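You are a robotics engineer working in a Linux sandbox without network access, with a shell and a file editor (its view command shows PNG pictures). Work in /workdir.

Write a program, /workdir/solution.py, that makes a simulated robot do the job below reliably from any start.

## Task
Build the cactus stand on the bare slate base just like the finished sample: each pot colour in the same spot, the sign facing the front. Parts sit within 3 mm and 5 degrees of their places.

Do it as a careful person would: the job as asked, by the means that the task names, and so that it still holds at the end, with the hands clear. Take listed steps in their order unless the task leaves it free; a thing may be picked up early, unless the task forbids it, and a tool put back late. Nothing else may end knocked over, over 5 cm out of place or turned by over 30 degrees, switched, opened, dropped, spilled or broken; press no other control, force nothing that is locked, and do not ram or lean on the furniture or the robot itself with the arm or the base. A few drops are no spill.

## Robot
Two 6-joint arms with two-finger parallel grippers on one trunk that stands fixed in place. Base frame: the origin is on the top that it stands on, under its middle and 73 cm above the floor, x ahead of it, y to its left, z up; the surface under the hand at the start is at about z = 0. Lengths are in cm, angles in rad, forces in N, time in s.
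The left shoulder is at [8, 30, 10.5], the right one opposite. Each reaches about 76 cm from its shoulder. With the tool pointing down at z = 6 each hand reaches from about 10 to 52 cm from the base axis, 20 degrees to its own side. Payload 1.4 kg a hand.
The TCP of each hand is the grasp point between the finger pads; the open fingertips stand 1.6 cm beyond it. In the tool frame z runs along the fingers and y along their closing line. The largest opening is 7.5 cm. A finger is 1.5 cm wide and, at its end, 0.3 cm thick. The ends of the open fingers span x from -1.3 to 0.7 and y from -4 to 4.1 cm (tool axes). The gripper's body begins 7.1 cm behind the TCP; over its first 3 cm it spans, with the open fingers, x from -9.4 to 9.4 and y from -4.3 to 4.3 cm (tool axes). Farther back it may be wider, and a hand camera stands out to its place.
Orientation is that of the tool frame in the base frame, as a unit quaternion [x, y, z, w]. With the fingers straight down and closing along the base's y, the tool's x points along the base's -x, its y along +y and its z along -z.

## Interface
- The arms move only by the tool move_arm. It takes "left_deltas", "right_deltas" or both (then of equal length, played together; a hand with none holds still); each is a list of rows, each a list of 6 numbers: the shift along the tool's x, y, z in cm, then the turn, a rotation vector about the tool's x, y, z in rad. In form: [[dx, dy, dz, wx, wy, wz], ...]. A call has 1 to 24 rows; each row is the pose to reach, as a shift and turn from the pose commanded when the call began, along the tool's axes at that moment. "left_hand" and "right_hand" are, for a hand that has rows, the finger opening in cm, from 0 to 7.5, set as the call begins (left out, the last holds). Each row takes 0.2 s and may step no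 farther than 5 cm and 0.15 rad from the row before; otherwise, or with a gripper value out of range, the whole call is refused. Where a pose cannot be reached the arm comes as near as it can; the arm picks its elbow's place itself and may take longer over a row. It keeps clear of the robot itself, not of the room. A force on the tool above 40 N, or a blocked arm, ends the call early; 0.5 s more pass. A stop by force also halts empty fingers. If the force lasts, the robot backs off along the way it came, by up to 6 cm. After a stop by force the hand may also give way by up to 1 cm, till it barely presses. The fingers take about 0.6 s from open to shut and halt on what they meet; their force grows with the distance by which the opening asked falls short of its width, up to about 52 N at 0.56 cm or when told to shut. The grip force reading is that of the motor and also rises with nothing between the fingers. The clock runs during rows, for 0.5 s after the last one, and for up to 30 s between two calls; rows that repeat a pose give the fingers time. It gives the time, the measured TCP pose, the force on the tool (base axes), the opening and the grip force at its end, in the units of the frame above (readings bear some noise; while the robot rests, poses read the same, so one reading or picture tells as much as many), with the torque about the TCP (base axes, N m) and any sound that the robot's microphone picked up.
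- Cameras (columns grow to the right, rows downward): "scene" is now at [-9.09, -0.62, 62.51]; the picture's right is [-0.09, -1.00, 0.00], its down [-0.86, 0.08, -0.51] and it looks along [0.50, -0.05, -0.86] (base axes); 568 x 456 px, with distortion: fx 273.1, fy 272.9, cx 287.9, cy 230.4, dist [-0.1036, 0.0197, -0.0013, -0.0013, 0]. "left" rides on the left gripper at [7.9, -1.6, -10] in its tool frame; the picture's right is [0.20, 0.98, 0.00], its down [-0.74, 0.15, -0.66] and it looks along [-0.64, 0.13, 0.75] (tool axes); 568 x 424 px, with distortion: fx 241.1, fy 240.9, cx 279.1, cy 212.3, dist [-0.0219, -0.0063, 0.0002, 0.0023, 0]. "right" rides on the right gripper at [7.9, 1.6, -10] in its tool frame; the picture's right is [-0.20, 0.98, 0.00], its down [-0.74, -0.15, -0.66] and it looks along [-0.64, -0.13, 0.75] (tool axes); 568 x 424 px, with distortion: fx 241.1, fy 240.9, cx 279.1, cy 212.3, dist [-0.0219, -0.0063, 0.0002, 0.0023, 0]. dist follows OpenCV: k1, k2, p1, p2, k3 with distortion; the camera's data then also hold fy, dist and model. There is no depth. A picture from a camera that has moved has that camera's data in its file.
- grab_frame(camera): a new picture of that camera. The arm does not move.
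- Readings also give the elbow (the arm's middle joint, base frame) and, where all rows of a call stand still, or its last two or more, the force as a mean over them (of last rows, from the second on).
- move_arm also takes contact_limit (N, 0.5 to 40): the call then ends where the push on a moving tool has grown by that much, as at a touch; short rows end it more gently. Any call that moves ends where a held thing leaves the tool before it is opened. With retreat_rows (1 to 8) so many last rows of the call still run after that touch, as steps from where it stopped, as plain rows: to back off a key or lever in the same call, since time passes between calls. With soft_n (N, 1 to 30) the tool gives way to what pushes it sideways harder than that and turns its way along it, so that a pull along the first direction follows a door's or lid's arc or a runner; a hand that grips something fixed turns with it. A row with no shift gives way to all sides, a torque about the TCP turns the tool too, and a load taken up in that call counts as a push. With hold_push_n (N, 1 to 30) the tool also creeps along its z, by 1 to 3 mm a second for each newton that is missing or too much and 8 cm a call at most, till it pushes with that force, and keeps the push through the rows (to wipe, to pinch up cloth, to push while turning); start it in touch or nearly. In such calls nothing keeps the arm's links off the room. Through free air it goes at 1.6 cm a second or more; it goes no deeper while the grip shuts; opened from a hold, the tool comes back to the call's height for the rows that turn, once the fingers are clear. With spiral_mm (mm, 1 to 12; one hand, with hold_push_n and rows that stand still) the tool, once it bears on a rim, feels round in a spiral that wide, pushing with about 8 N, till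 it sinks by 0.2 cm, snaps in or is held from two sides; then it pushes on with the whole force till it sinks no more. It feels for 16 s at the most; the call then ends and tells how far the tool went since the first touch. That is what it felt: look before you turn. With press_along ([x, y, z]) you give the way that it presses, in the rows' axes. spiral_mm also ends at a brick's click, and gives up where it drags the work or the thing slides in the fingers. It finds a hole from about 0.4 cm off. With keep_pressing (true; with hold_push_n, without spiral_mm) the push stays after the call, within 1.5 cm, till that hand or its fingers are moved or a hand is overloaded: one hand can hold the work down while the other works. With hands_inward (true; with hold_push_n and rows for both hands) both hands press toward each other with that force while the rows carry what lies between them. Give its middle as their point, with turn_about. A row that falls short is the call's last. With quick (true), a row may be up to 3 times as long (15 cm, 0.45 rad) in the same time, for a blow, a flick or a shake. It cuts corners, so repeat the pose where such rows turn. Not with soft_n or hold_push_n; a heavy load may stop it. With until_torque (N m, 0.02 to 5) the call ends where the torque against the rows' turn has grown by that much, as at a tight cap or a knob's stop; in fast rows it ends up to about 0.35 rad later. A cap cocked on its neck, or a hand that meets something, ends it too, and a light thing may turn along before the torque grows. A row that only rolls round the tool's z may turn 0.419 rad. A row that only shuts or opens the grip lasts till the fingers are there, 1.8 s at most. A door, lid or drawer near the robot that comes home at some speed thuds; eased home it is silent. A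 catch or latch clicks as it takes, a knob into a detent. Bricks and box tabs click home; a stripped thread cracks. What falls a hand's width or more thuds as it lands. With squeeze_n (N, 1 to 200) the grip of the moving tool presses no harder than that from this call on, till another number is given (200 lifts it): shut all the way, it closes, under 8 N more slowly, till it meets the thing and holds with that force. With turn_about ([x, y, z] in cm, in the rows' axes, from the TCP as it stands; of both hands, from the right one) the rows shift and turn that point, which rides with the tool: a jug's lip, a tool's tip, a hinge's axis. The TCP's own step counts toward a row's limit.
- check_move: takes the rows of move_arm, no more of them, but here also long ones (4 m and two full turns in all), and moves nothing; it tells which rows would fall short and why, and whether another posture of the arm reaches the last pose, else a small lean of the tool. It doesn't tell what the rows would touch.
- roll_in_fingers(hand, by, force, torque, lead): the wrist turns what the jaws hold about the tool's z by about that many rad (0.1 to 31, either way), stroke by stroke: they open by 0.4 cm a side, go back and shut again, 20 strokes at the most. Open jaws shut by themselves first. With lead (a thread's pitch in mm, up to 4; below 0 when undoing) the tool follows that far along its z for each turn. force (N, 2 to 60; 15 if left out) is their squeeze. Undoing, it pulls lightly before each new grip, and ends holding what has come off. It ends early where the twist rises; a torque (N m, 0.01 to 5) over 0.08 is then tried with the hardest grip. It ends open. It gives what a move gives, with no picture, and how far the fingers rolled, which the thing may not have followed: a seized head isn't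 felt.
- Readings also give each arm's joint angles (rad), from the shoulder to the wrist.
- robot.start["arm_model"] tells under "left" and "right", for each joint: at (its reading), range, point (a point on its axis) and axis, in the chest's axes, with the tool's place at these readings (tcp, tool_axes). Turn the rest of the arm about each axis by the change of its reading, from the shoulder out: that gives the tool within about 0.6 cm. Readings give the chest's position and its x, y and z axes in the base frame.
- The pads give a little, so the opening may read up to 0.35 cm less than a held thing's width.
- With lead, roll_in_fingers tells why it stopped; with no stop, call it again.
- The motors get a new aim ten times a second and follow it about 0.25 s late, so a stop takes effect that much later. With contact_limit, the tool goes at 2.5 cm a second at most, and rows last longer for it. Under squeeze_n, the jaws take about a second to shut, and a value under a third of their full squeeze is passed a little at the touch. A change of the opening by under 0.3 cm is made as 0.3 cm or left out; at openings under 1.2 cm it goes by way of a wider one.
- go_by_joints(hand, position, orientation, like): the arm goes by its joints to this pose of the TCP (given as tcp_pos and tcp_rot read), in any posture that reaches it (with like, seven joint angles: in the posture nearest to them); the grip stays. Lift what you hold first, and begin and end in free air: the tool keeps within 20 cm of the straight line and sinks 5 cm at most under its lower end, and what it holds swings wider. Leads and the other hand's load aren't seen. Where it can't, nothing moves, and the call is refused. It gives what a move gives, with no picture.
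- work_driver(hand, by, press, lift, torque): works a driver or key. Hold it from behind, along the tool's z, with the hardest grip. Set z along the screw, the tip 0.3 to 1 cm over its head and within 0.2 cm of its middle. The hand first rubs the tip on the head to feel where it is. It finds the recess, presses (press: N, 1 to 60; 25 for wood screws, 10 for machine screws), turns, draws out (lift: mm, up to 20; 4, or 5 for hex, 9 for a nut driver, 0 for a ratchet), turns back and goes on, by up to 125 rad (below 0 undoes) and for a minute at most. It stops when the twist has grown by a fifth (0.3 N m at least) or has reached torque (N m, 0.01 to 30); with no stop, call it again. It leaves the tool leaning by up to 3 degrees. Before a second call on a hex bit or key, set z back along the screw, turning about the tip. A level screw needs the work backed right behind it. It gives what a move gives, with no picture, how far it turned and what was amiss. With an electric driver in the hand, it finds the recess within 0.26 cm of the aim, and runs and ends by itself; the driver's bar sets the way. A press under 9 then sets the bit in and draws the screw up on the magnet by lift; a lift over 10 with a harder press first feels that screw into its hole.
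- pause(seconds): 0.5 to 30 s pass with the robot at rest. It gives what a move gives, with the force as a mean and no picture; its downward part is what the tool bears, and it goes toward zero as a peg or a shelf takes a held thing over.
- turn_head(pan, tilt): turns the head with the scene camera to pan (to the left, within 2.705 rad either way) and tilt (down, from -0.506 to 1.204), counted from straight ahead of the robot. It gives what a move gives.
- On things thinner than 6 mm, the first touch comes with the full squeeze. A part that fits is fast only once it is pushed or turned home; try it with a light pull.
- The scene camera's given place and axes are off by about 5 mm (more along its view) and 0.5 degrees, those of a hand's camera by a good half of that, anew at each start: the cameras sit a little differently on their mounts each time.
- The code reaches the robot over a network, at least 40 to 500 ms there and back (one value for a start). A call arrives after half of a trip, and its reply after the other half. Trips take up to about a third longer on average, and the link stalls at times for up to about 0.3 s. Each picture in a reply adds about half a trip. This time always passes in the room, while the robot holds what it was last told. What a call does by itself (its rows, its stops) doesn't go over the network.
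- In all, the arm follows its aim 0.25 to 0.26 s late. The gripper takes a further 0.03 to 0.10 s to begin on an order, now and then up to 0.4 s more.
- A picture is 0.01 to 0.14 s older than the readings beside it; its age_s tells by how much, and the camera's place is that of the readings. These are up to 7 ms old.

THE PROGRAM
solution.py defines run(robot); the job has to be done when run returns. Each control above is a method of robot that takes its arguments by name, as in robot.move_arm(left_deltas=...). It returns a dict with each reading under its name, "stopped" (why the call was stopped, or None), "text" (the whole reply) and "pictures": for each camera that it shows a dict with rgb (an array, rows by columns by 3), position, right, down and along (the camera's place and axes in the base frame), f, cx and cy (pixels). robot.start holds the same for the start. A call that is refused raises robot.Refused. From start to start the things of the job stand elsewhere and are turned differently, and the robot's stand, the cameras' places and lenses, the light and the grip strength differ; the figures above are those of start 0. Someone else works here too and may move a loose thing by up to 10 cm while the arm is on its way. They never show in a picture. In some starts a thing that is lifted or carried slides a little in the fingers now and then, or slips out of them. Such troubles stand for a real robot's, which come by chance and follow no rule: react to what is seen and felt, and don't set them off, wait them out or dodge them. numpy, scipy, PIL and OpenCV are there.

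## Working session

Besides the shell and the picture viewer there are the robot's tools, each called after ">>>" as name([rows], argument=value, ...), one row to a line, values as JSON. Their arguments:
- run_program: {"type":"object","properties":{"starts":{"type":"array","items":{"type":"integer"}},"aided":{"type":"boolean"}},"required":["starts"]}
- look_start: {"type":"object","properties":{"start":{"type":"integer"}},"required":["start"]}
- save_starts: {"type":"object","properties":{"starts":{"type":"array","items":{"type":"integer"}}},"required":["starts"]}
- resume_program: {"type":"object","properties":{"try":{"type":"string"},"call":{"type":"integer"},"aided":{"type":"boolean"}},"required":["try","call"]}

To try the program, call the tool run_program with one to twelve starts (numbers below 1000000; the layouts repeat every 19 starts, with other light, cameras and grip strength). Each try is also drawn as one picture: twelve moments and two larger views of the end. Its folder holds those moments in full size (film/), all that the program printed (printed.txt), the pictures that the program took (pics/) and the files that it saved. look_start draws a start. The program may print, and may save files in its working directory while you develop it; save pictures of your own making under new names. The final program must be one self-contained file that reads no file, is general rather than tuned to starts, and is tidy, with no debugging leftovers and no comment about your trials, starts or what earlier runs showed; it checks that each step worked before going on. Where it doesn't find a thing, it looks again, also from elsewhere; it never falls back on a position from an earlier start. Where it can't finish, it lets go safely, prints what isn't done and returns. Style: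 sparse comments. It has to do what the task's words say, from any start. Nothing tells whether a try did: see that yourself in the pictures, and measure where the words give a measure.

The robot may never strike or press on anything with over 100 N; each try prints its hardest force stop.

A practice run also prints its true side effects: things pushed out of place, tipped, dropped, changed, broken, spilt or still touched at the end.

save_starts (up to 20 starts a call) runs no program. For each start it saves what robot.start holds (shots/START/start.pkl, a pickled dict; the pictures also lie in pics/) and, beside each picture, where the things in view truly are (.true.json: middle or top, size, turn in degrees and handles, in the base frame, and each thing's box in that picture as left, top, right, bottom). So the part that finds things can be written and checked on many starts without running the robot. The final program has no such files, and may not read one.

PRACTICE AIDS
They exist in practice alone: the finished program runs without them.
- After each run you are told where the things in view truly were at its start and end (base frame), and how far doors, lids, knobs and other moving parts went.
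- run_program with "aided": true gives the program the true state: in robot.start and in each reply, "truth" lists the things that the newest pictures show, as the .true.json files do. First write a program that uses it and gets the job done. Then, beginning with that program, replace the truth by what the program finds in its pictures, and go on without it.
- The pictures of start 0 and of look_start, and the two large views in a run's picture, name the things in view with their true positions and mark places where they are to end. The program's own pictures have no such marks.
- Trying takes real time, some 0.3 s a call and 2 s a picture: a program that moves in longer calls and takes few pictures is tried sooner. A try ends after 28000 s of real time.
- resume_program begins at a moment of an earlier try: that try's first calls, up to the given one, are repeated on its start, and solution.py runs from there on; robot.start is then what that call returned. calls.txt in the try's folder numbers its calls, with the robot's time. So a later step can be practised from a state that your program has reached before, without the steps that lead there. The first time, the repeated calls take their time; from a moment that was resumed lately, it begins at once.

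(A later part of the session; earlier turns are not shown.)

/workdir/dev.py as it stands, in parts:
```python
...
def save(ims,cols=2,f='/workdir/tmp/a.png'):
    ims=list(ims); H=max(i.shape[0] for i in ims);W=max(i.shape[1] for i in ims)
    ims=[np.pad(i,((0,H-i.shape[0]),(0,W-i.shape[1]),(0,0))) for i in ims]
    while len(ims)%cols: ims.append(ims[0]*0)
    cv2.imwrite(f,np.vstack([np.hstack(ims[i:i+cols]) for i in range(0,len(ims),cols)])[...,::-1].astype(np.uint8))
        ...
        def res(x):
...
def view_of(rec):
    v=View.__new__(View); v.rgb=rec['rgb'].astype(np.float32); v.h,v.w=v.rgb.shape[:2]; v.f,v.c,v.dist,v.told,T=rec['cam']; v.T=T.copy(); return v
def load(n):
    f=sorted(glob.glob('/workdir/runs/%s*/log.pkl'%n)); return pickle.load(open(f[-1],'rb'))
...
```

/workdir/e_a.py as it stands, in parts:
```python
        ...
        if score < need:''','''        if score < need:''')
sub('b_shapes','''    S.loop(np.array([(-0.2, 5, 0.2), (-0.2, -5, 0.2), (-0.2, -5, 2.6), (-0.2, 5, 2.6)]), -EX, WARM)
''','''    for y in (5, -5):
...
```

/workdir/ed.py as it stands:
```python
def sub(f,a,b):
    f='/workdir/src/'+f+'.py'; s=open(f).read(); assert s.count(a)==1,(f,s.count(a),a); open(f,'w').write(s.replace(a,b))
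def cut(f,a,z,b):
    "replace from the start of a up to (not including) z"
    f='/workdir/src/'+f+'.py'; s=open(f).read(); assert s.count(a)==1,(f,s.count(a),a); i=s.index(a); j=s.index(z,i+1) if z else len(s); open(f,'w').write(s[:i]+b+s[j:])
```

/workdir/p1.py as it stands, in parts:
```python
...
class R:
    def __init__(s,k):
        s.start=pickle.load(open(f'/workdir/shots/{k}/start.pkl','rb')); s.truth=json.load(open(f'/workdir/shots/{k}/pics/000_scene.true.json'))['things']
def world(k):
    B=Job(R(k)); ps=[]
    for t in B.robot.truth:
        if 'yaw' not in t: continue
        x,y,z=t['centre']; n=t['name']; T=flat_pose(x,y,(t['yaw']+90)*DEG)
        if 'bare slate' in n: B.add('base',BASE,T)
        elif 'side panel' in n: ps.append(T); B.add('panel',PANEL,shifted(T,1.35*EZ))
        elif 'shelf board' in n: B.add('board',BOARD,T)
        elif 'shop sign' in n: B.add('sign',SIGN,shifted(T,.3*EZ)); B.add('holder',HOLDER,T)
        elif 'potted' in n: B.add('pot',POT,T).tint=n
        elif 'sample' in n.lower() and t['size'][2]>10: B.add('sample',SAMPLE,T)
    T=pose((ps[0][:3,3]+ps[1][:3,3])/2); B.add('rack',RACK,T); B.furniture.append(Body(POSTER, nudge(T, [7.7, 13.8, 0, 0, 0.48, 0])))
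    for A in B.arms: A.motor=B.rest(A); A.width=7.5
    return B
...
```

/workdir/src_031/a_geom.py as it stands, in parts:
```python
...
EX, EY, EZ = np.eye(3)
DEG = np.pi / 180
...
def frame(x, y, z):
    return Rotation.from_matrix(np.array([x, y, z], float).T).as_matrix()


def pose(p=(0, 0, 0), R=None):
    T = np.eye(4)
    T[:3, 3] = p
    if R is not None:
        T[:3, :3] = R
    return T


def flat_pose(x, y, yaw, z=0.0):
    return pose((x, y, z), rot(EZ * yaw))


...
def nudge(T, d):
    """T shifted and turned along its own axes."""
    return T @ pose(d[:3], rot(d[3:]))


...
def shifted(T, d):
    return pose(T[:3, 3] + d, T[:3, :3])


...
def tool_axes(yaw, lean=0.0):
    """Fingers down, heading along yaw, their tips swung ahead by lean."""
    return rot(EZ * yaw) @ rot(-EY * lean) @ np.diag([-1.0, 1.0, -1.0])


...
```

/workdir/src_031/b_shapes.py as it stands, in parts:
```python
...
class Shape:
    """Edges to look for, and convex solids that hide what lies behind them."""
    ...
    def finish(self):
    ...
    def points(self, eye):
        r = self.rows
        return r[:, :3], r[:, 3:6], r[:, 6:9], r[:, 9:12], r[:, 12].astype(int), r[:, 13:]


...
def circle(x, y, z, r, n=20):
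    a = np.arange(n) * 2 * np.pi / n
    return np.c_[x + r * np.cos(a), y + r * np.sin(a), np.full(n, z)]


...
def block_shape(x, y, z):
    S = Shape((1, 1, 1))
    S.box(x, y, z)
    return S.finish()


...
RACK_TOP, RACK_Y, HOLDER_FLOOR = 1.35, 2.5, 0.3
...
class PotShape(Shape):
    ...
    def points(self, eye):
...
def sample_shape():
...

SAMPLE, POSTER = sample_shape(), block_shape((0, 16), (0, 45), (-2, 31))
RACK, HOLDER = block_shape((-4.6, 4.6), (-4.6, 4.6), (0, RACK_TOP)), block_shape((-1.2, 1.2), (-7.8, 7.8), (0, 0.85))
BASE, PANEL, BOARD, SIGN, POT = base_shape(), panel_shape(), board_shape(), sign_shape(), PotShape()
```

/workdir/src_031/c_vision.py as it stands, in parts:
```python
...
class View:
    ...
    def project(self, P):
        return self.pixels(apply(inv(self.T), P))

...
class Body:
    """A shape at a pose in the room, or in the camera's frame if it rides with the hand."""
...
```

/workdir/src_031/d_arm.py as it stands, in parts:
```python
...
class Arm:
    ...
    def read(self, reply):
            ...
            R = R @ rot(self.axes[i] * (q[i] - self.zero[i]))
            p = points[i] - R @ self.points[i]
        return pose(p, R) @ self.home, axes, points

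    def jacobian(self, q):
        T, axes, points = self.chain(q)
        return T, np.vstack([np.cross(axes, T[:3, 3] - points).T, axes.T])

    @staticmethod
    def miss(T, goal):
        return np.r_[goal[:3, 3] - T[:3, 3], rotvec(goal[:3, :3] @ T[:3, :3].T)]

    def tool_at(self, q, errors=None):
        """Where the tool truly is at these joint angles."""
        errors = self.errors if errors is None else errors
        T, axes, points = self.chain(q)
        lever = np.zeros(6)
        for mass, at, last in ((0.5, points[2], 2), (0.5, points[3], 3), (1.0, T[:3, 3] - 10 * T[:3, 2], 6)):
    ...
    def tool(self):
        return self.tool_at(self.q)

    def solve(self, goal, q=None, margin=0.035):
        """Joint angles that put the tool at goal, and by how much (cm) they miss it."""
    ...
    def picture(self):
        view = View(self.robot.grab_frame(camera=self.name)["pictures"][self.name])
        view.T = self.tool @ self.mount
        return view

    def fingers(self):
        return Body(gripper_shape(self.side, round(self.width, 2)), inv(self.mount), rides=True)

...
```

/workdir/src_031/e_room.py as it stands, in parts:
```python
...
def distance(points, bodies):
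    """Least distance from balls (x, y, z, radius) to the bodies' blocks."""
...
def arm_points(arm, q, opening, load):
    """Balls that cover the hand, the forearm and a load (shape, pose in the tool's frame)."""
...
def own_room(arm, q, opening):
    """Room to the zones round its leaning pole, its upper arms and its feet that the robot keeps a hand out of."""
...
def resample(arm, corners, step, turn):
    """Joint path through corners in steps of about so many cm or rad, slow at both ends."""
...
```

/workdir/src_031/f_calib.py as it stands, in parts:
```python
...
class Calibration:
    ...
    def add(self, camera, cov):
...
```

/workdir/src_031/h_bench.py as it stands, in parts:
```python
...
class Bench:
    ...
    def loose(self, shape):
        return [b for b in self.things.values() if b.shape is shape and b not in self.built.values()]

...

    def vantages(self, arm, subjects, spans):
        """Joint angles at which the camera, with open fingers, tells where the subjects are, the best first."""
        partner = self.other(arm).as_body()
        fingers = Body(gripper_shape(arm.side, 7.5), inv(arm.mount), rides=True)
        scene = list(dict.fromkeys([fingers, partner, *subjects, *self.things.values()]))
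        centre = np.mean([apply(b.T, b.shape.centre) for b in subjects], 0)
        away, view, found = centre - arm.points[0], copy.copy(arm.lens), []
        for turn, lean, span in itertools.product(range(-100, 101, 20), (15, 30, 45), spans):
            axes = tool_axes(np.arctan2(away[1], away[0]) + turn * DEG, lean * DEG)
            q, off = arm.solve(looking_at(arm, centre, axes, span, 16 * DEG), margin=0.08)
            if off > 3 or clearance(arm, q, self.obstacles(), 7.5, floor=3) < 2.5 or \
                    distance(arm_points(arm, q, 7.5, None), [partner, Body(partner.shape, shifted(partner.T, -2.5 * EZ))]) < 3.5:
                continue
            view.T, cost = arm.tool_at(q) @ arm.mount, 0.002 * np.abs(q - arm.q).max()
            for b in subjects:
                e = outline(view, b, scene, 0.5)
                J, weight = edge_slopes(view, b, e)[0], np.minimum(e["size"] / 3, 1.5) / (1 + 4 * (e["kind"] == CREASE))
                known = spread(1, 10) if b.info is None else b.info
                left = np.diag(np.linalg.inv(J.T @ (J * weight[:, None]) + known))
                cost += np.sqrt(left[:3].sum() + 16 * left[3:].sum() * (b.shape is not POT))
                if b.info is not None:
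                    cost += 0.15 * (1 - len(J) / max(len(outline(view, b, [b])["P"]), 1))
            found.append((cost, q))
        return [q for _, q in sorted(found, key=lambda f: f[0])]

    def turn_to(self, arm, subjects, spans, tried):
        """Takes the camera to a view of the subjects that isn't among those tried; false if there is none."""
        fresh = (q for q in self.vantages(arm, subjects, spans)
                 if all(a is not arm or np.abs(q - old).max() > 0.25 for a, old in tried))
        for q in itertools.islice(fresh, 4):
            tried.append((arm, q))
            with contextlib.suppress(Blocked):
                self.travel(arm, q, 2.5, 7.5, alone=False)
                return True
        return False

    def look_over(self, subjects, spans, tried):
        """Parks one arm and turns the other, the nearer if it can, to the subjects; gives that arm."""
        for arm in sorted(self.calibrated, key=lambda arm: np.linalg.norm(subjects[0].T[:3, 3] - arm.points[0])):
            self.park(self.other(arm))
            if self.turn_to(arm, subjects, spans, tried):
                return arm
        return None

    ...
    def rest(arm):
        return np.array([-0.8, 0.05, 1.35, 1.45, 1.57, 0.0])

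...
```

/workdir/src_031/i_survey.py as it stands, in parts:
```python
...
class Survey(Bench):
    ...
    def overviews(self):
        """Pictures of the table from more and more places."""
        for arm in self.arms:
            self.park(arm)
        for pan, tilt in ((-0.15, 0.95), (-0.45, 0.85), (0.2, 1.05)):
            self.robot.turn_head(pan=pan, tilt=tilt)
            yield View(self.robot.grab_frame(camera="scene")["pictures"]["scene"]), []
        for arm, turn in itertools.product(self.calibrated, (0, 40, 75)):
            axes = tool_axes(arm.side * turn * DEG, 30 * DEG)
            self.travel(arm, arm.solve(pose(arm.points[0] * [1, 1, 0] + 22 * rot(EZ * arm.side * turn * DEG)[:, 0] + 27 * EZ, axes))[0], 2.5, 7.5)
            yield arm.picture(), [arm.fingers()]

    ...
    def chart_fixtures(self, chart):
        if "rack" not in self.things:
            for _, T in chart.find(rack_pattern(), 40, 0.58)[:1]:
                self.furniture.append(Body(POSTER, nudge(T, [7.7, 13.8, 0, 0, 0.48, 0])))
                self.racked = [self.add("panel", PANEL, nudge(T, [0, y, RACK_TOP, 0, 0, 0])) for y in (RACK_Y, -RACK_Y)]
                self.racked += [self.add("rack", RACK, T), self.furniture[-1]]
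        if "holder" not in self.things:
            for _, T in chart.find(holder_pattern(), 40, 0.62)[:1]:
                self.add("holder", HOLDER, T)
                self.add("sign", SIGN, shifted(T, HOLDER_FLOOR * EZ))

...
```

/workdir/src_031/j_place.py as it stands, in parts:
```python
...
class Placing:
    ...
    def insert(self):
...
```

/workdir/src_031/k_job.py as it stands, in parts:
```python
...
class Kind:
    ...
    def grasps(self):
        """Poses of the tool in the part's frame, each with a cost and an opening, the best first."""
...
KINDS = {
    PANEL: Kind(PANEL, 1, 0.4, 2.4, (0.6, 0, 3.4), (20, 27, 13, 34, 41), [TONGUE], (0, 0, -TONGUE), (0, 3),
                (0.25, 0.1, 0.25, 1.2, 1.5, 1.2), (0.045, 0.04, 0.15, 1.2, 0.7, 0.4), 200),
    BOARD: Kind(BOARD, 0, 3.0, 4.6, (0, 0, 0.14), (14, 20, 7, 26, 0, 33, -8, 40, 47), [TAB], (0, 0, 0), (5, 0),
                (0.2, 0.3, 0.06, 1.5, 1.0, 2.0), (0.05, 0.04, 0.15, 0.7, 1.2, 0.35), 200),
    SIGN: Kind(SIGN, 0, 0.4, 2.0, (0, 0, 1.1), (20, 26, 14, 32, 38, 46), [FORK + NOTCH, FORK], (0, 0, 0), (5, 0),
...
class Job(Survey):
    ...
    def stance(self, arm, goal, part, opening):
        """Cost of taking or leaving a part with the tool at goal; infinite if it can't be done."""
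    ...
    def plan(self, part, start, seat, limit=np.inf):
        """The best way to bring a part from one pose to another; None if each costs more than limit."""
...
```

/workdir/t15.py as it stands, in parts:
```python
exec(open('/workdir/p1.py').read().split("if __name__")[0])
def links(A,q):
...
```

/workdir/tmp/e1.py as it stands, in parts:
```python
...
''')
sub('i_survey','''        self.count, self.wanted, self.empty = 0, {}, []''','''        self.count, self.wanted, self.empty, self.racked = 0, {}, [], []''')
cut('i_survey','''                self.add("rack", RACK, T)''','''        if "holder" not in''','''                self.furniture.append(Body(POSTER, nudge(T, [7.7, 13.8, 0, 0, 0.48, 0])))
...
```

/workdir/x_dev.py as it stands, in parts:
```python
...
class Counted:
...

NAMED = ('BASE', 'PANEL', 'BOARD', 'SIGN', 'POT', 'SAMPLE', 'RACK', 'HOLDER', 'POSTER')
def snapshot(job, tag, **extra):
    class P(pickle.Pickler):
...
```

>>> run_program(starts=[101,102,104,112])

```text
start 101: the program ran to its end; ended at 949 s after 750 calls; force stops 0; side effects: none; picture: runs/031_start101/film.png
truly, at the start (base frame, cm): bare slate base middle [31.0, -8.4, 0.8], turned -99.0 degrees; stepped side panel middle [44.8, 9.5, 7.2], turned -90.0 degrees; stepped side panel middle [44.8, 4.5, 7.2], turned -90.0 degrees; plant shelf board middle [10.2, 7.8, 0.4], turned -8.0 degrees; plant shelf board middle [13.6, -8.8, 0.4], turned 74.0 degrees; plant shelf board middle [44.0, 14.5, 0.4], turned -175.0 degrees; red-potted cactus middle [24.6, -23.5, 1.5], turned -107.0 degrees; pink-potted cactus middle [20.6, -14.9, 2.3], turned -171.0 degrees; yellow-potted cactus middle [29.7, -25.5, 1.7], turned -73.0 degrees; blue-potted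 cactus middle [17.0, -20.4, 1.5], turned -39.0 degrees; black-potted cactus middle [34.9, -23.7, 2.3], turned -44.0 degrees; white-potted cactus middle [28.3, -33.4, 2.0], turned -27.0 degrees; little shop sign middle [41.5, -7.5, 1.7], turned -90.0 degrees; white eaves frame middle [42.3, 25.5, 0.4], turned -90.0 degrees; finished sample stand middle [45.7, -34.4, 7.5], turned -102.0 degrees; gold finial middle [41.6, 35.5, 1.3], turned 90.0 degrees
truly, at the end (base frame, cm): bare slate base middle [31.1, -8.4, 0.8], turned -99.0 degrees; stepped side panel middle [32.6, -2.8, 7.5], turned -99.0 degrees; stepped side panel middle [30.7, -14.2, 7.5], turned -99.0 degrees; plant shelf board middle [30.9, -8.4, 6.4], turned 81.0 degrees; plant shelf board middle [34.1, -8.9, 8.8], turned 81.0 degrees; plant shelf board middle [27.7, -7.9, 4.0], turned 81.0 degrees; red-potted cactus middle [30.5, -10.8, 7.8], turned -106.0 degrees; pink-potted cactus middle [34.4, -6.6, 11.0], turned 149.0 degrees; yellow-potted cactus middle [27.3, -10.3, 5.6], turned -93.0 degrees; blue-potted cactus middle [28.1, -5.5, 5.4], turned 24.0 degrees; black-potted cactus middle [33.6, -11.3, 11.0], turned -66.0 degrees; white-potted cactus middle [31.3, -6.1, 8.3], turned -12.0 degrees; little shop sign middle [36.4, -9.3, 13.6], turned -99.0 degrees; green cactus kit middle [24.3, -43.0, 0.9], turned -88.0 degrees; brick plinth middle [29.5, 42.0, 1.0], turned -90.0 degrees; orange crate kit middle [32.3, -43.0, 0.9], turned -88.0 degrees
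truly, parts that move: brown mailer left lid wing turns from 90 (shut) to 0 (open) degrees: 0 at the start, 0 to 0 on the way, 0 at the end
The stand is built.
wall 1467 cpu 144 {'go_by_joints': (2, 1), 'check_move': (167, 151), 'move_arm': (380, 812), 'turn_head': (3, 2), 'grab_frame': (198, 359)}

start 102: the program ran to its end; ended at 879 s after 769 calls; force stops 0; side effects: none; picture: runs/031_start102/film.png
truly, at the start (base frame, cm): bare slate base middle [30.6, -9.1, 0.8], turned -85.0 degrees; stepped side panel middle [44.8, 9.5, 7.2], turned -90.0 degrees; stepped side panel middle [44.8, 4.5, 7.2], turned -90.0 degrees; plant shelf board middle [13.9, 6.2, 0.4], turned 106.0 degrees; plant shelf board middle [23.7, 12.3, 0.4], turned -72.0 degrees; plant shelf board middle [44.6, 14.5, 0.4], turned 11.0 degrees; red-potted cactus middle [13.9, -16.7, 1.5], turned -63.0 degrees; pink-potted cactus middle [17.9, -23.9, 2.3], turned -74.0 degrees; yellow-potted cactus middle [26.2, -26.3, 1.7], turned -76.0 degrees; blue-potted cactus middle [26.0, -32.1, 1.5], turned -62.0 degrees; black-potted cactus middle [40.1, -22.4, 2.3], turned -63.0 degrees; white-potted cactus middle [33.8, -22.2, 2.0], turned -79.0 degrees; little shop sign middle [41.5, -7.5, 1.7], turned -90.0 degrees; white eaves frame middle [42.3, 25.5, 0.4], turned -90.0 degrees; gold finial middle [41.6, 35.5, 1.3], turned 90.0 degrees; finished sample stand middle [48.6, -35.6, 7.5], turned -126.0 degrees
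truly, at the end (base frame, cm): bare slate base middle [30.6, -9.0, 0.8], turned -85.0 degrees; stepped side panel middle [30.7, -3.2, 7.5], turned -85.0 degrees; stepped side panel middle [31.8, -14.8, 7.5], turned -85.0 degrees; plant shelf board middle [33.7, -8.7, 8.8], turned 95.0 degrees; plant shelf board middle [30.5, -9.1, 6.4], turned -85.0 degrees; plant shelf board middle [27.3, -9.4, 4.0], turned -85.0 degrees; red-potted cactus middle [30.7, -11.5, 7.8], turned -69.0 degrees; pink-potted cactus middle [33.4, -6.4, 11.0], turned -16.0 degrees; yellow-potted cactus middle [27.5, -11.7, 5.6], turned -62.0 degrees; blue-potted cactus middle [27.1, -7.0, 5.4], turned -33.0 degrees; black-potted cactus middle [33.9, -11.2, 11.0], turned -68.0 degrees; white-potted cactus middle [30.3, -6.7, 8.3], turned -89.0 degrees; little shop sign middle [36.0, -8.5, 13.6], turned -85.0 degrees; brick plinth middle [29.5, 42.0, 1.0], turned -90.0 degrees; green cactus kit middle [24.3, -43.0, 0.9], turned -88.0 degrees; brown mailer left lid wing middle [28.3, -60.5, 0.2], turned to 0.0 degrees (shut 90.0, open 0.0)
truly, parts that move: brown mailer left lid wing turns from 90 (shut) to 0 (open) degrees: 0 at the start, 0 to 0 on the way, 0 at the end; brown mailer left inner wall turns from 90 (shut) to 0 (open) degrees: 0 at the start, 0 to 0 on the way, 0 at the end; brown mailer left back ear turns from 90 (shut) to 0 (open) degrees: 0 at the start, 0 to 0 on the way, 0 at the end
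The stand is built.
wall 1474 cpu 160 {'go_by_joints': (2, 1), 'check_move': (169, 146), 'move_arm': (389, 816), 'turn_head': (4, 3), 'grab_frame': (205, 349)}

start 104: the program ran to its end; ended at 1025 s after 737 calls; force stops 0; side effects: none; picture: runs/031_start104/film.png
truly, at the start (base frame, cm): bare slate base middle [29.5, -7.9, 0.8], turned -81.0 degrees; stepped side panel middle [44.8, 9.5, 7.2], turned -90.0 degrees; stepped side panel middle [44.8, 4.5, 7.2], turned -90.0 degrees; plant shelf board middle [13.4, 10.2, 0.4], turned -111.0 degrees; plant shelf board middle [24.0, 11.1, 0.4], turned -63.0 degrees; plant shelf board middle [13.9, -14.9, 0.4], turned 146.0 degrees; red-potted cactus middle [20.0, -23.1, 1.5], turned 122.0 degrees; pink-potted cactus middle [19.5, -31.6, 2.3], turned -64.0 degrees; yellow-potted cactus middle [27.0, -19.3, 1.7], turned -56.0 degrees; blue-potted cactus middle [36.9, -27.8, 1.5], turned -81.0 degrees; black-potted cactus middle [35.9, -23.6, 2.3], turned -62.0 degrees; white-potted cactus middle [27.5, -34.5, 2.0], turned -29.0 degrees; little shop sign middle [41.5, -7.5, 1.7], turned -90.0 degrees; white eaves frame middle [42.3, 25.5, 0.4], turned -90.0 degrees; gold finial middle [41.6, 35.5, 1.3], turned 90.0 degrees; finished sample stand middle [49.2, -32.7, 7.5], turned -71.0 degrees
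truly, at the end (base frame, cm): bare slate base middle [25.1, -4.2, 0.8], turned -84.0 degrees; stepped side panel middle [25.1, 1.6, 7.5], turned -84.0 degrees; stepped side panel middle [26.3, -9.9, 7.5], turned -84.0 degrees; plant shelf board middle [28.1, -3.9, 8.8], turned -84.0 degrees; plant shelf board middle [24.9, -4.2, 6.4], turned -84.0 degrees; plant shelf board middle [21.7, -4.6, 4.0], turned 96.0 degrees; red-potted cactus middle [25.1, -6.7, 7.8], turned 148.0 degrees; pink-potted cactus middle [27.8, -1.6, 11.0], turned -143.0 degrees; yellow-potted cactus middle [21.9, -7.0, 5.6], turned -67.0 degrees; blue-potted cactus middle [21.5, -2.2, 5.4], turned -79.0 degrees; black-potted cactus middle [28.3, -6.3, 11.0], turned -70.0 degrees; white-potted cactus middle [24.7, -1.9, 8.3], turned 2.0 degrees; little shop sign middle [30.5, -3.7, 13.6], turned -84.0 degrees; green cactus kit middle [24.3, -43.0, 0.9], turned -88.0 degrees; orange crate kit middle [32.3, -43.0, 0.9], turned -88.0 degrees; brick plinth middle [29.5, 42.0, 1.0], turned -90.0 degrees
truly, parts that move: brown mailer left lid wing turns from 90 (shut) to 0 (open) degrees: 0 at the start, 0 to 0 on the way, 0 at the end; brown mailer left inner wall turns from 90 (shut) to 0 (open) degrees: 0 at the start, 0 to 0 on the way, 0 at the end
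The stand is built.
wall 1598 cpu 191 {'go_by_joints': (2, 1), 'check_move': (176, 179), 'move_arm': (359, 862), 'turn_head': (4, 4), 'grab_frame': (196, 363)}

start 112: the program ran to its end; ended at 110 s after 87 calls; force stops 1, the hardest at 45 N; side effects: none; picture: runs/031_start112/film.png
truly, at the start (base frame, cm): bare slate base middle [27.8, -20.9, 0.8], turned -94.0 degrees; stepped side panel middle [44.8, -0.5, 7.2], turned -90.0 degrees; stepped side panel middle [44.8, -5.5, 7.2], turned -90.0 degrees; plant shelf board middle [9.9, 0.0, 0.4], turned 109.0 degrees; plant shelf board middle [26.8, 0.5, 0.4], turned -114.0 degrees; plant shelf board middle [34.4, -1.9, 0.4], turned -87.0 degrees; red-potted cactus middle [15.7, -25.6, 1.5], turned -109.0 degrees; yellow-potted cactus middle [26.9, -33.9, 1.7], turned -88.0 degrees; blue-potted cactus middle [33.2, -38.6, 1.5], turned 2.0 degrees; black-potted cactus middle [33.7, -32.9, 2.3], turned -49.0 degrees; white-potted cactus middle [30.3, -43.3, 2.0], turned -33.0 degrees; little shop sign middle [41.5, -17.5, 1.7], turned -90.0 degrees; seedling trough middle [41.3, 32.3, 1.1], turned -90.0 degrees; little potting table middle [47.3, 32.3, 2.5], turned -90.0 degrees; gold finial middle [41.6, 25.5, 1.3], turned 90.0 degrees; finished sample stand middle [46.8, -34.1, 7.5], turned -82.0 degrees
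truly, at the end (base frame, cm): bare slate base middle [27.8, -20.9, 0.8], turned -94.0 degrees; stepped side panel middle [44.8, -0.5, 7.2], turned -90.0 degrees; stepped side panel middle [44.8, -5.5, 7.2], turned -90.0 degrees; plant shelf board middle [9.9, 0.0, 0.4], turned 109.0 degrees; plant shelf board middle [26.8, 0.5, 0.4], turned -114.0 degrees; plant shelf board middle [34.4, -1.9, 0.4], turned -87.0 degrees; red-potted cactus middle [15.7, -25.6, 1.5], turned -109.0 degrees; pink-potted cactus middle [13.2, -37.8, 2.3], turned 145.0 degrees; yellow-potted cactus middle [26.9, -33.9, 1.7], turned -88.0 degrees; blue-potted cactus middle [33.2, -38.6, 1.5], turned 2.0 degrees; black-potted cactus middle [33.7, -32.9, 2.3], turned -49.0 degrees; white-potted cactus middle [30.3, -43.3, 2.0], turned -33.0 degrees; little shop sign middle [41.5, -17.5, 1.7], turned -90.0 degrees; green cactus kit middle [24.3, -53.0, 0.9], turned -88.0 degrees; orange crate kit middle [32.3, -53.0, 0.9], turned -88.0 degrees; teal-tubbed agave middle [41.3, 40.5, 2.3], turned -90.0 degrees
truly, parts that move: brown mailer left inner wall turns from 90 (shut) to 0 (open) degrees: 0 at the start, 0 to 0 on the way, 0 at the end; brown mailer left back ear turns from 90 (shut) to 0 (open) degrees: 0 at the start, 0 to 0 on the way, 0 at the end
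Giving up: the left arm stopped: stopped in row 17 (left hand): the force on the tool passed its limit at 45 N (the readings are from after the stop); the commanded pose is now the measured one
Not done: left panel, right panel, low board, middle board, top board, top left pot, top right pot, middle left pot, middle right pot, low left pot, low right pot, sign.
wall 124 cpu 14 {'go_by_joints': (3, 2), 'check_move': (29, 16), 'move_arm': (29, 56), 'turn_head': (3, 3), 'grab_frame': (23, 33)}
```

```bash
cd /workdir && cut -c1-600 runs/031_start112/log.txt | tail -22; tail -8 runs/031_start112/calls.txt | cut -c1-250; for s in 101 102 104; do grep -E "TROUBLE|BLOCKED|SHORT|STOP|relay" runs/031_start$s/log.txt | cut -c1-200; done
```

```text
10 calibrate r score=1.
11 calibrate r score=0.97
12 calibrate r score=1.
13 calibrate r score=1.
14 calibrate r score=1.
15 calibrate r score=0.99
16 calibrate r score=0.95
17 calibrate r score=0.99
18 stayed  score=0.92 d=[0.01,-0.,0.,-0.,-0.,-0.12]
19 sample r score=0.99 d=[-0.19,-0.22,-0.16,-0.,0.01,-0.06] tints=[[2.25,0.15,0.31],
[1.87,-0.1,-0.2],
[2.4,-0.01,-0.07],
[1.99,0.5,0.58],
[2.1,-0.67,-0.53],
[2.22,0.57,0.06]]
20 inspect pot 6 r score=0.88 d=[-0.23,0.07,0.03] tint=[1.89,-0.32,-0.23] planted=0.47
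21 inspect pot 8 r score=0.97 d=[-0.01,0.08,0.06] tint=[2.07,-0.73,-0.53] planted=0.39
22 inspect pot 9 r score=0.88 d=[-0.05,0.03,-0.01] tint=[2.32,0.57,0.1] planted=0.39
23 inspect pot 10 r score=0.89 d=[-0.13,0.13,0.05] tint=[2.43,0.09,0.03] planted=0.48
24 inspect pot 7 r score=0.76 d=[0.21,-0.23,-0.05] tint=[2.14,0.54,0.46] planted=0.57
25 inspect pot 11 r score=0.27 d=[0.28,-0.8,0.38] tint=[2.24,-0.01,-0.41] planted=-0.23
26 STOP l text=stopped in row 17 (left hand): the force on the tool passed its limit at 45 N (the readings are from after the stop); the commanded pose is now the measured one[] lag=[0.13,0.12,0.13,-0.2,-0.42,-0.11]
80 98.4 s grab_frame
81 98.9 s check_move
82 101.1 s move_arm
83 102.0 s check_move
84 105.9 s move_arm
85 106.7 s go_by_joints
86 106.8 s check_move
87 110.0 s move_arm
```

View /workdir/runs/031_start112/film.png

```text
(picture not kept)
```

```bash
cd /workdir && head -1 runs/031_start112/log.txt; cat > t20.py <<'EOF'
exec(open('/workdir/dev.py').read())
L=load('031_start112')
r=L[26]; print(r['q'],r['aim'],r['tool'],r['force'],r['torque'])
r=L[25]; print(r['q'],r['tool'][:3,3])
EOF
python t20.py; ls runs/031_start112 runs/031_start112/pics | tail -30
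```

```text
0 survey  things=[('panel 1', 45.3, -0.5, -1), ('panel 2', 45.2, -5.5, -1), ('rack', 45.2, -3.0, -1), ('holder', 42.0, -17.5, -1), ('sign', 42.0, -17.5, -1), ('base', 28.2, -21.1, -3), ('sample', 47.5, -34.0, 12), ('board 3', 10.0, -0.2, 18), ('board 4', 27.0, 0.5, -24), ('board 5', 34.5, -2.0, 3), ('pot 6', 34.5, -33.2, 0), ('pot 7', 16.0, -25.8, 0), ('pot 8', 33.8, -39.0, 0), ('pot 9', 27.5, -34.2, 0), ('pot 10', 31.0, -43.8, 0), ('pot 11', 26.0, -49.5, 0), ('pot 12', 40.8, 30.0, 0), ('pot 13', 28.5, 34.8, 0)]
[-0.486 -0.215  2.098  0.779  1.272 -0.799] [-0.363 -0.1    2.226  0.583  0.855 -0.907] [[-0.776  0.335  0.535 32.444]
 [ 0.387  0.922 -0.016 42.77 ]
 [-0.498  0.194 -0.845 11.718]
 [ 0.     0.     0.     1.   ]] [-5.2 -4.   1.9] [ 0.28 -0.1   0.07]
[-0.431 -0.682  2.598  0.616  2.048  0.53 ] [ 22.887 -43.886   7.148]
039_left.json
039_left.png
046_scene.json
046_scene.png
049_right.json
049_right.png
053_right.json
053_right.png
056_right.json
056_right.png
060_right.json
060_right.png
063_right.json
063_right.png
067_right.json
067_right.png
070_right.json
070_right.png
074_right.json
074_right.png
079_scene.json
079_scene.png
082_right.json
082_right.png
086_right.json
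086_right.png
090_right.json
090_right.png
093_right.json
093_right.png
```

```bash
cd /workdir && python - <<'EOF'
import json,glob,collections,numpy as np
D=collections.defaultdict(list)
for k in range(19):
    ts=[t for f in glob.glob(f'shots/{k}/pics/*.true.json') for t in json.load(open(f))['things']]
    ps={tuple(t['centre']) for t in ts if 'side panel' in t['name']}
    r=np.mean(list(ps),0)*[1,1,0]
    print(k,r[:2],end=' ')
    for t in ts:
        if 'centre' in t: D[t['name']].append(np.r_[np.array(t['centre'])-r,t.get('size',[0,0,0]),t.get('yaw',0)])
print()
np.set_printoptions(precision=1,suppress=True,linewidth=200)
for n,v in D.items():
    v=np.array(v); print(n[:34].ljust(34),len(v),v.min(0)[:3],v.max(0)[:3],v[0,3:])
EOF
```

```text
0 [44.8  7. ] 1 [44.8  7. ] 2 [44.8  7. ] 3 [44.8  7. ] 4 [44.8 12. ] 5 [44.8  7. ] 6 [44.8  7. ] 7 [44.8  7. ] 8 [44.8 12. ] 9 [44.8  7. ] 10 [44.8  7. ] 11 [44.8  7. ] 12 [44.8  7. ] 13 [44.8  2. ] 14 [44.8  7. ] 15 [44.8  7. ] 16 [44.8  2. ] 17 [44.8 -3. ] 18 [44.8  7. ] 
bare slate base                    57 [-19.3 -18.2   0.8] [-13.1 -14.9   0.8] [ 15.   12.6   1.6 -88. ]
stepped side panel                 114 [ 0.  -2.5  7.2] [0.  2.5 7.2] [  0.4  11.   13.8 -90. ]
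plant shelf board                  171 [-36.5 -21.9   0.4] [14.4  7.5  0.4] [13.6  3.   0.8 98. ]
red-potted cactus                  57 [-34.  -34.6   1.5] [-11.1 -18.8   1.5] [   2.    2.    3. -116.]
pink-potted cactus                 51 [-33.  -38.6   2.3] [-24.2 -21.9   2.3] [  2.    2.    4.6 -87. ]
yellow-potted cactus               57 [-27.8 -33.3   1.7] [-12.1 -18.    1.7] [   2.     2.     3.4 -133. ]
blue-potted cactus                 57 [-27.8 -39.1   1.5] [ -2.9 -27.4   1.5] [  2.   2.   3. -61.]
black-potted cactus                57 [-24.4 -31.2   2.3] [ -1.7 -23.9   2.3] [   2.     2.     4.6 -165. ]
white-potted cactus                57 [-21.6 -41.5   2. ] [  2.7 -24.4   2. ] [  2.    2.    3.9 -75. ]
little shop sign                   57 [ -3.3 -14.5   1.7] [ -3.3 -14.5   1.7] [ 13.6   0.4   2.8 -90. ]
white eaves frame                  51 [-2.5 18.5  0.4] [-2.5 18.5  0.4] [ 12.4  12.4   0.8 -90. ]
gold finial                        57 [-3.2 28.5  1.3] [-3.2 28.5  1.3] [ 1.2  1.2  2.5 90. ]
glazed roof                        18 [-17.5  19.    3.2] [-17.5  19.    3.2] [  9.9   9.9   6.4 -90. ]
finished sample stand              33 [  0.9 -43.2   7.5] [  6.  -31.1   7.5] [ 15.   12.6  15.  -95. ]
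seedling trough                    9 [-3.5 35.3  1.1] [-3.5 35.3  1.1] [  5.6   1.8   2.1 -90. ]
little potting table               9 [ 2.5 35.3  2.5] [ 2.5 35.3  2.5] [  7.6   3.    5.  -90. ]
```

```bash
cd /workdir && cat > t21.py <<'EOF'
exec(open('/workdir/dev.py').read())
L=load('031_start112')
v=view_of(L[0]); im=cv2.resize(L[0]['rgb'],None,fx=3,fy=3,interpolation=cv2.INTER_CUBIC)
for x in range(0,71,10):
    for y in range(-80,71,10):
        u=(v.project(np.array([x,y,0.]))*3).astype(int)
        cv2.circle(im,tuple(u),3,(255,0,0),-1); cv2.putText(im,f'{x},{y}',tuple(u+[3,-3]),0,.4,(255,255,0),1)
save([im[150:1150]],1)
EOF
python t21.py
```

```text
(no output)
```

View /workdir/tmp/a.png

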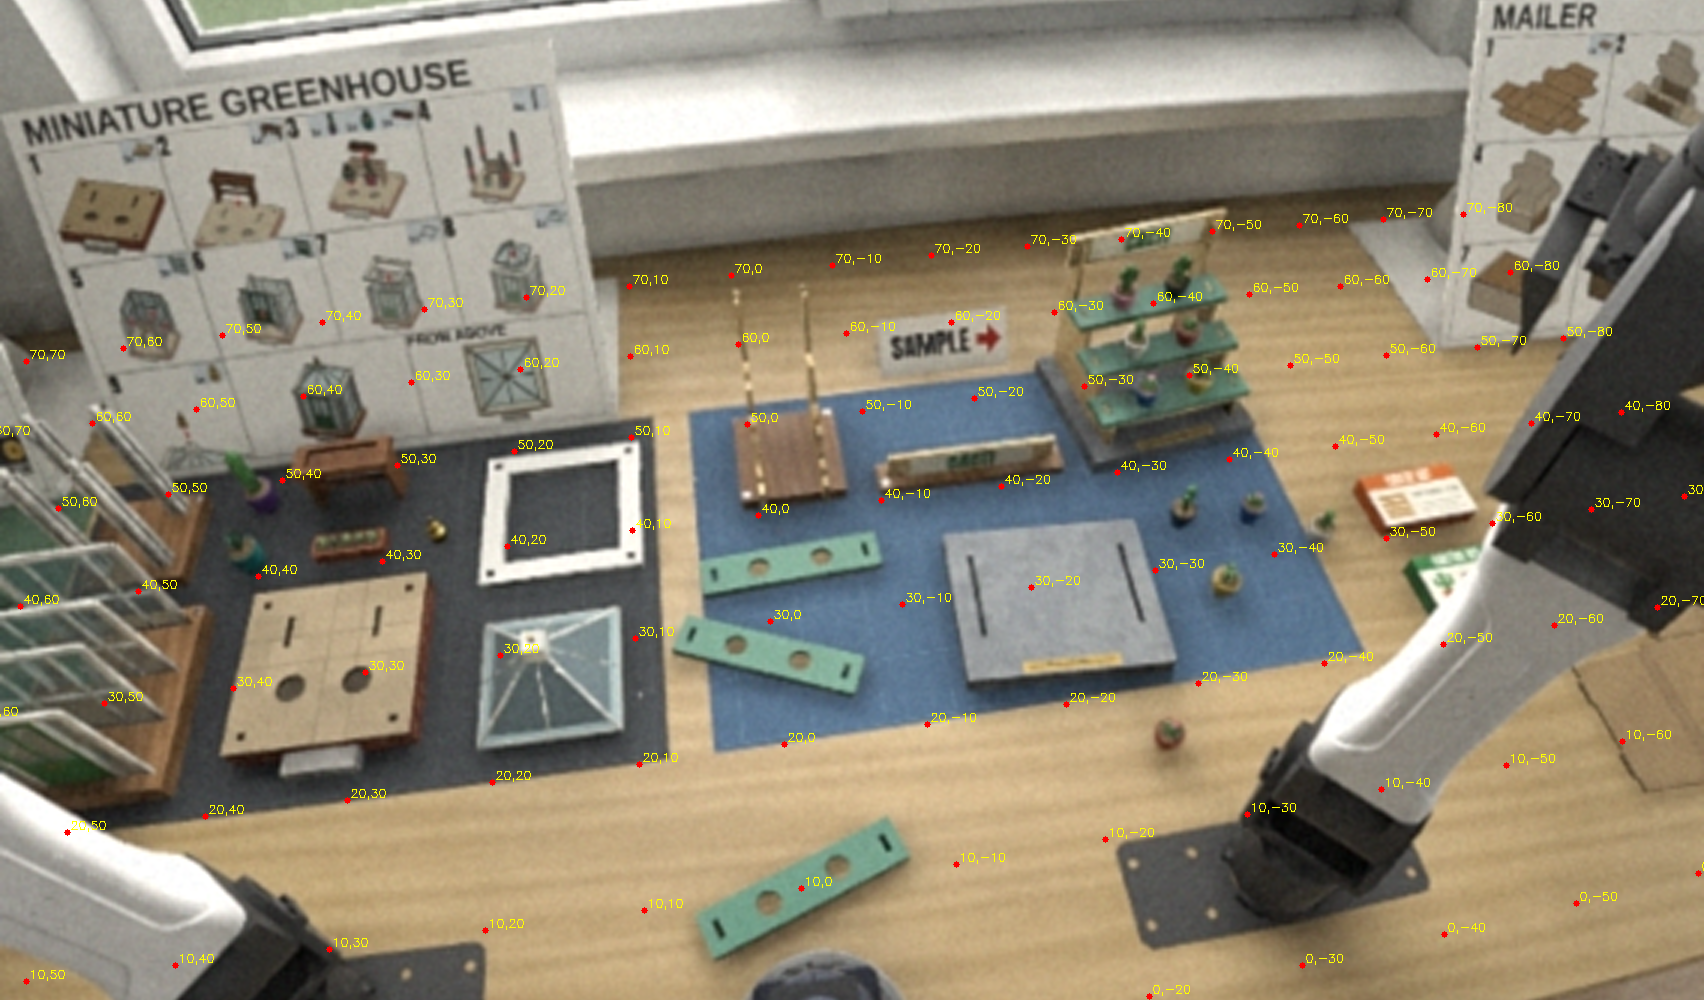

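```bash
cd /workdir && cat > tmp/e2.py <<'EOF'
import sys; sys.path.insert(0,'/workdir')
from ed import *
sub('b_shapes','''SAMPLE, POSTER = sample_shape(), block_shape((0, 16), (0, 45), (-2, 31))
''','''def neighbours_shape():
    """The other kits, the cards and the window sill that stand round the rack, in its frame."""
    S = Shape((1, 1, 1))
    for box in (((-8.7, 3.7), (12.3, 24.7), (0, 0.8)), ((-22.5, -12.5), (14, 24), (0, 3)),
                ((-20, -15), (16.5, 21.5), (0, 6.4)), ((-23, 5), (27, 46), (0, 5)), ((-24, 8), (46, 76), (0, 15.5)),
                ((-23.5, -9.5), (-54.5, -45.5), (0, 1.8)), ((4, 25), (-100, -63), (0, 30)), ((22, 40), (-70, 70), (0, 30))):
        S.box(*box)
    return S.finish()


SAMPLE, NEIGHBOURS, POSTER = sample_shape(), neighbours_shape(), block_shape((0, 16), (0, 60), (-2, 31))
''')
cut('i_survey','''                self.furniture.append(Body(POSTER''','''        if "holder" not in''','''                self.furniture += [Body(NEIGHBOURS, T), Body(POSTER, nudge(T, [7.7, 13.8, 0, 0, 0.48, 0]))]
                self.racked = [self.add("panel", PANEL, nudge(T, [0, y, RACK_TOP, 0, 0, 0])) for y in (RACK_Y, -RACK_Y)]
                self.racked += [self.add("rack", RACK, T), *self.furniture[-2:]]
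''')
cut('i_survey','''        for arm, turn in itertools.product(self.calibrated, (0, 40, 75)):''','''    @staticmethod
    def covered''','''        behind_shoulders = [arm.points[0, :2] + (8, -7 * arm.side) for arm in (self.right, self.left)]
        for spot in [behind_shoulders[0], (24, -22), (42, -26), (20, 4), (36, 6), (52, -6), behind_shoulders[1]]:
            arm = self.look_over([Body(POT, flat_pose(*spot, 0))], (27, 32), [])
            if arm:
                yield arm.picture(), [arm.fingers()]

''')
EOF
python tmp/e2.py; sed -i "s/'HOLDER', 'POSTER')/'HOLDER', 'POSTER', 'NEIGHBOURS')/" x_dev.py
python - <<'EOF'
import re
s=open('/workdir/p1.py').read()
s=s.replace("B.furniture.append(Body(POSTER, nudge(T, [7.7, 13.8, 0, 0, 0.48, 0])))","B.furniture+=[Body(NEIGHBOURS,T),Body(POSTER, nudge(T, [7.7, 13.8, 0, 0, 0.48, 0]))]\n    if k==17: B.add('pot',POT,flat_pose(13.2,-37.8,0)).tint='pink'")
open('/workdir/p1.py','w').write(s)
import json
for k in range(19):
    n=[t['name'] for t in json.load(open(f'/workdir/shots/{k}/pics/000_scene.true.json'))['things']]
    if sum('potted' in x for x in n)<6 or 'finished sample stand' not in n: print(k,sum('potted' in x for x in n),'finished sample stand' in n)
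EOF
cat > t22.py <<'EOF'
exec(open('/workdir/p1.py').read().split("if __name__")[0])
for k in (17,0,4):
    B=world(k)
    for arm in B.arms:
        q0=Arm(B.robot,arm.name).q
        back = arm.solve(pose(arm.points[0] * [1, 1, 0] + [22, 0, 15], tool_axes(0, 5 * DEG)), q0)[0]
        path=resample(arm,[q0,back,B.rest(arm)],3.5,.11)
        print(k,arm.name,arm.tool[:3,3],np.array([distance(arm_points(arm,q,7.5,None),B.furniture[4:]) for q in path]).round(1))
    for spot in [(14,-37),(24, -22), (42, -26), (20, 4), (36, 6), (52, -6),(14,37)]:
        out=[]
        for arm in B.arms:
            v=B.vantages(arm,[Body(POT,flat_pose(*spot,0))],(27,32))
            out.append((len(v),v and (arm.tool_at(v[0])@arm.mount)[:3,3].round()))
        print(spot,out)
EOF
python t22.py; python p1.py 17
```

```text
0 6 False
1 6 False
2 6 False
3 6 False
8 6 False
13 6 False
14 6 False
16 5 False
17 5 True
17 left [26.199 50.79  22.663] [5.5 6.  6.  6.  6.  5.2 3.2 1.4 1.9 2.8 3.7 4.6 5.2 5.5]
17 right [ 26.197 -50.767  22.662] [6. 6. 6. 6. 6. 6. 6. 6. 6. 6. 6. 6. 6. 6.]
(14, -37) [(7, array([ 26., -15.,  12.])), (1, array([ 26., -28.,  24.]))]
(24, -22) [(38, array([36., -9., 22.])), (45, array([ 25., -39.,  23.]))]
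(42, -26) [(15, array([ 17., -21.,  12.])), (56, array([ 20., -26.,  18.]))]
(20, 4) [(40, array([-0., 19., 12.])), (48, array([ 25., -21.,  12.]))]
(36, 6) [(58, array([38., 31., 12.])), (54, array([14., 19., 12.]))]
(52, -6) [(33, array([51., 16., 17.])), (43, array([ 53., -24.,  22.]))]
(14, 37) [(1, array([26., 28., 24.])), (7, array([26., 15., 12.]))]
0 left [26.188 50.797 22.648] [5.9 6.  6.  6.  6.  6.  6.  6.  6.  6.  5.2 4.9 5.2 5.5]
0 right [ 26.182 -50.757  22.642] [6. 6. 6. 6. 6. 6. 6. 6. 6. 6. 6. 6. 6. 6.]
(14, -37) [(7, array([ 26., -15.,  12.])), (1, array([ 26., -28.,  24.]))]
(24, -22) [(40, array([40., -7., 17.])), (44, array([ 18., -46.,  13.]))]
(42, -26) [(17, array([43., -1., 12.])), (63, array([ 23., -43.,  12.]))]
(20, 4) [(43, array([23., 29., 12.])), (48, array([ 25., -21.,  12.]))]
(36, 6) [(60, array([46., 20., 23.])), (57, array([48., -6., 23.]))]
(52, -6) [(25, array([33., -7., 20.])), (48, array([ 55., -31.,  11.]))]
(14, 37) [(1, array([26., 28., 24.])), (7, array([26., 15., 12.]))]
4 left [26.204 50.778 22.642] [6. 6. 6. 6. 6. 6. 6. 6. 6. 6. 6. 6. 6. 6.]
4 right [ 26.207 -50.776  22.651] [6. 6. 6. 6. 6. 6. 6. 6. 6. 6. 6. 6. 6. 6.]
(14, -37) [(7, array([ 26., -15.,  12.])), (1, array([ 26., -28.,  24.]))]
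(24, -22) [(40, array([43., -6., 11.])), (46, array([ 18., -46.,  13.]))]
(42, -26) [(17, array([ 17., -21.,  12.])), (58, array([ 17., -27.,  12.]))]
(20, 4) [(42, array([23., 29., 12.])), (48, array([ 25., -21.,  12.]))]
(36, 6) [(58, array([ 23., -14.,  14.])), (57, array([ 49., -15.,  12.]))]
(52, -6) [(31, array([33., -7., 20.])), (45, array([ 53., -24.,  22.]))]
(14, 37) [(1, array([26., 28., 24.])), (7, array([26., 15., 12.]))]
17 55 bo[34. -2.] r 3.7/7/3.7|po[ 16. -26.] l 4.1/47/3.8|po relay [ 13. -38.]| r 7.7/-15/3.0[ 27. -33.]
```

```bash
cd /workdir && python - <<'EOF'
from ed import *
sub('h_bench','def vantages(self, arm, subjects, spans):','def vantages(self, arm, subjects, spans, leans):')
sub('h_bench','itertools.product(range(-100, 101, 20), (15, 30, 45), spans)','itertools.product(range(-120, 121, 20), leans, spans)')
sub('h_bench','def turn_to(self, arm, subjects, spans, tried):','def turn_to(self, arm, subjects, spans, tried, leans=(15, 30, 45)):')
sub('h_bench','self.vantages(arm, subjects, spans)','self.vantages(arm, subjects, spans, leans)')
sub('h_bench','def look_over(self, subjects, spans, tried):','def look_over(self, subjects, spans, tried, leans=(15, 30, 45)):')
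sub('h_bench','if self.turn_to(arm, subjects, spans, tried):','if self.turn_to(arm, subjects, spans, tried, leans):')
sub('i_survey','(27, 32), [])','(25, 31), [], (-5, 8, 20))')
EOF
cat > t23.py <<'EOF'
exec(open('/workdir/p1.py').read().split("if __name__")[0])
B=world(17)
for spot in [(14,-37),(24, -22), (42, -26), (20, 4), (36, 6), (52, -6),(14,37)]:
    out=[]
    for arm in B.arms:
        v=B.vantages(arm,[Body(POT,flat_pose(*spot,0))],(25,31),(-5,8,20))
        out.append((len(v),v and (arm.tool_at(v[0])@arm.mount)[:3,3].round()))
    print(spot,out)
p=[b for b in B.loose(POT) if b.tint=='pink'][0]
K=KINDS[POT]
for arm in B.arms:
  for cost,grasp,op in K.grasps():
    away=p.T[:3,3]-arm.points[0]; res=[]
    for turn in range(-180,180,15):
        T=flat_pose(*p.T[:2,3],np.arctan2(away[1],away[0])+turn*DEG)@grasp
        c=B.stance(arm,T,p,op)
        if c<99:
            q=arm.solve(T)[0]; res.append('%d:%.1f/%.2f'%(turn,c,own_room(arm,q,op)))
    if res: print(arm.name,round(cost,1),round(np.arctan2(grasp[0,2],-grasp[2,2])/DEG),op,*res)
EOF
python t23.py
```

```text
(14, -37) [(0, []), (11, array([ 19., -30.,  24.]))]
(24, -22) [(34, array([21., -6., 20.])), (74, array([ 15., -24.,  25.]))]
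(42, -26) [(0, []), (69, array([ 32., -28.,  24.]))]
(20, 4) [(71, array([32., 17., 20.])), (70, array([14., -5., 24.]))]
(36, 6) [(76, array([27., 11., 24.])), (65, array([27., -2., 22.]))]
(52, -6) [(7, array([50., 17., 22.])), (32, array([ 47., -20.,  22.]))]
(14, 37) [(11, array([11., 28., 23.])), (0, [])]
right 2.1 -15 3.8 75:8.5/0.09
right 2.1 -28 3.8 75:8.4/0.10
right 4.1 -15 3.0 75:2.9/0.54
right 4.1 -28 3.0 75:3.4/0.47 90:6.8/0.20
```

```bash
cd /workdir && cat > t24.py <<'EOF'
exec(open('/workdir/p1.py').read().split("if __name__")[0])
B=world(17)
p=[b for b in B.loose(POT) if b.tint=='pink'][0]
K=KINDS[POT]; arm=B.right
away=p.T[:3,3]-arm.points[0]
for lean in (10,0,-8,-15,-22,-28,-35,-42,-50):
    axes=tool_axes(0,lean*DEG); g=pose(K.tip+(-.3,0,.1)+0.55*abs(np.sin(lean*DEG))*EZ-1.6*axes[:,2],axes); g2=pose(K.tip+(.3,0,.15)+0.55*abs(np.sin(lean*DEG))*EZ-1.6*axes[:,2],axes); res=[]
    for turn in range(45,136,10):
        T=flat_pose(*p.T[:2,3],np.arctan2(away[1],away[0])+turn*DEG)
        q,off=arm.solve(T@g2); res.append('%d:%s'%(turn,'  --  ' if off>.05 else '%.2f'%own_room(arm,q,3.0)+'/%.2f'%np.minimum(q-arm.limits[:,0],arm.limits[:,1]-q).min()))
    print(lean,*res)
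for dx,dy in ((.4,0),(-.4,0),(0,.4),(0,-.4),(-.8,0)):
    T=shifted(p.T,(dx,dy,0)); P=B.plan(p,T,flat_pose(27,-33,0)); print(dx,dy,P and (P.cost,P.opening,P.grasp[:3,2]))
EOF
python t24.py
```

```text
10 45:-0.91/0.42 55:-0.95/0.42 65:-1.06/0.42 75:-0.87/0.42 85:-0.66/0.41 95:-0.70/0.38 105:-1.02/0.34 115:-1.59/0.20 125:  --   135:  --  
0 45:-1.50/0.48 55:-0.04/0.47 65:-0.19/0.46 75:-0.45/0.44 85:-0.45/0.42 95:-0.59/0.41 105:-1.01/0.39 115:-1.66/0.36 125:-2.56/0.32 135:-3.65/0.16
-8 45:-1.59/0.48 55:-0.43/0.48 65:0.64/0.47 75:0.10/0.46 85:-0.24/0.45 95:-0.42/0.42 105:-0.87/0.39 115:-1.58/0.36 125:-2.56/0.33 135:-3.69/0.30
-15 45:-1.41/0.45 55:-0.57/0.45 65:0.36/0.45 75:0.54/0.45 85:0.11/0.45 95:-0.27/0.43 105:-0.72/0.39 115:-1.41/0.36 125:-2.33/0.32 135:-3.25/0.29
-22 45:-1.08/0.41 55:-0.54/0.42 65:0.10/0.43 75:0.54/0.43 85:0.30/0.44 95:-0.05/0.44 105:-0.57/0.41 115:-1.22/0.36 125:-2.01/0.31 135:-2.70/0.27
-28 45:-0.72/0.37 55:-0.42/0.38 65:-0.01/0.40 75:0.47/0.41 85:0.31/0.43 95:0.10/0.43 105:-0.45/0.42 115:-1.08/0.37 125:-1.76/0.31 135:-2.28/0.26
-35 45:-0.29/0.32 55:-0.19/0.34 65:-0.02/0.36 75:0.21/0.38 85:0.33/0.40 95:0.13/0.42 105:-0.15/0.43 115:-0.96/0.38 125:-1.53/0.32 135:-2.45/0.26
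-42 45:0.12/0.26 55:0.07/0.29 65:0.05/0.32 75:0.06/0.35 85:0.10/0.38 95:0.16/0.40 105:-0.00/0.43 115:-0.72/0.41 125:-1.44/0.34 135:-2.51/0.27
-50 45:0.53/0.20 55:0.36/0.23 65:0.19/0.26 75:0.02/0.30 85:-0.16/0.34 95:-0.34/0.37 105:-0.51/0.41 115:-0.63/0.44 125:-1.20/0.37 135:-2.51/0.30
0.4 0 (np.float64(7.3599175584651935), 3.0, array([-0.259,  0.   , -0.966]))
-0.4 0 (np.float64(13.30853137843375), 3.0, array([-0.469,  0.   , -0.883]))
0 0.4 (np.float64(10.971130236226593), 3.0, array([-0.259,  0.   , -0.966]))
0 -0.4 (np.float64(8.884351318447132), 3.0, array([-0.469,  0.   , -0.883]))
-0.8 0 None
```

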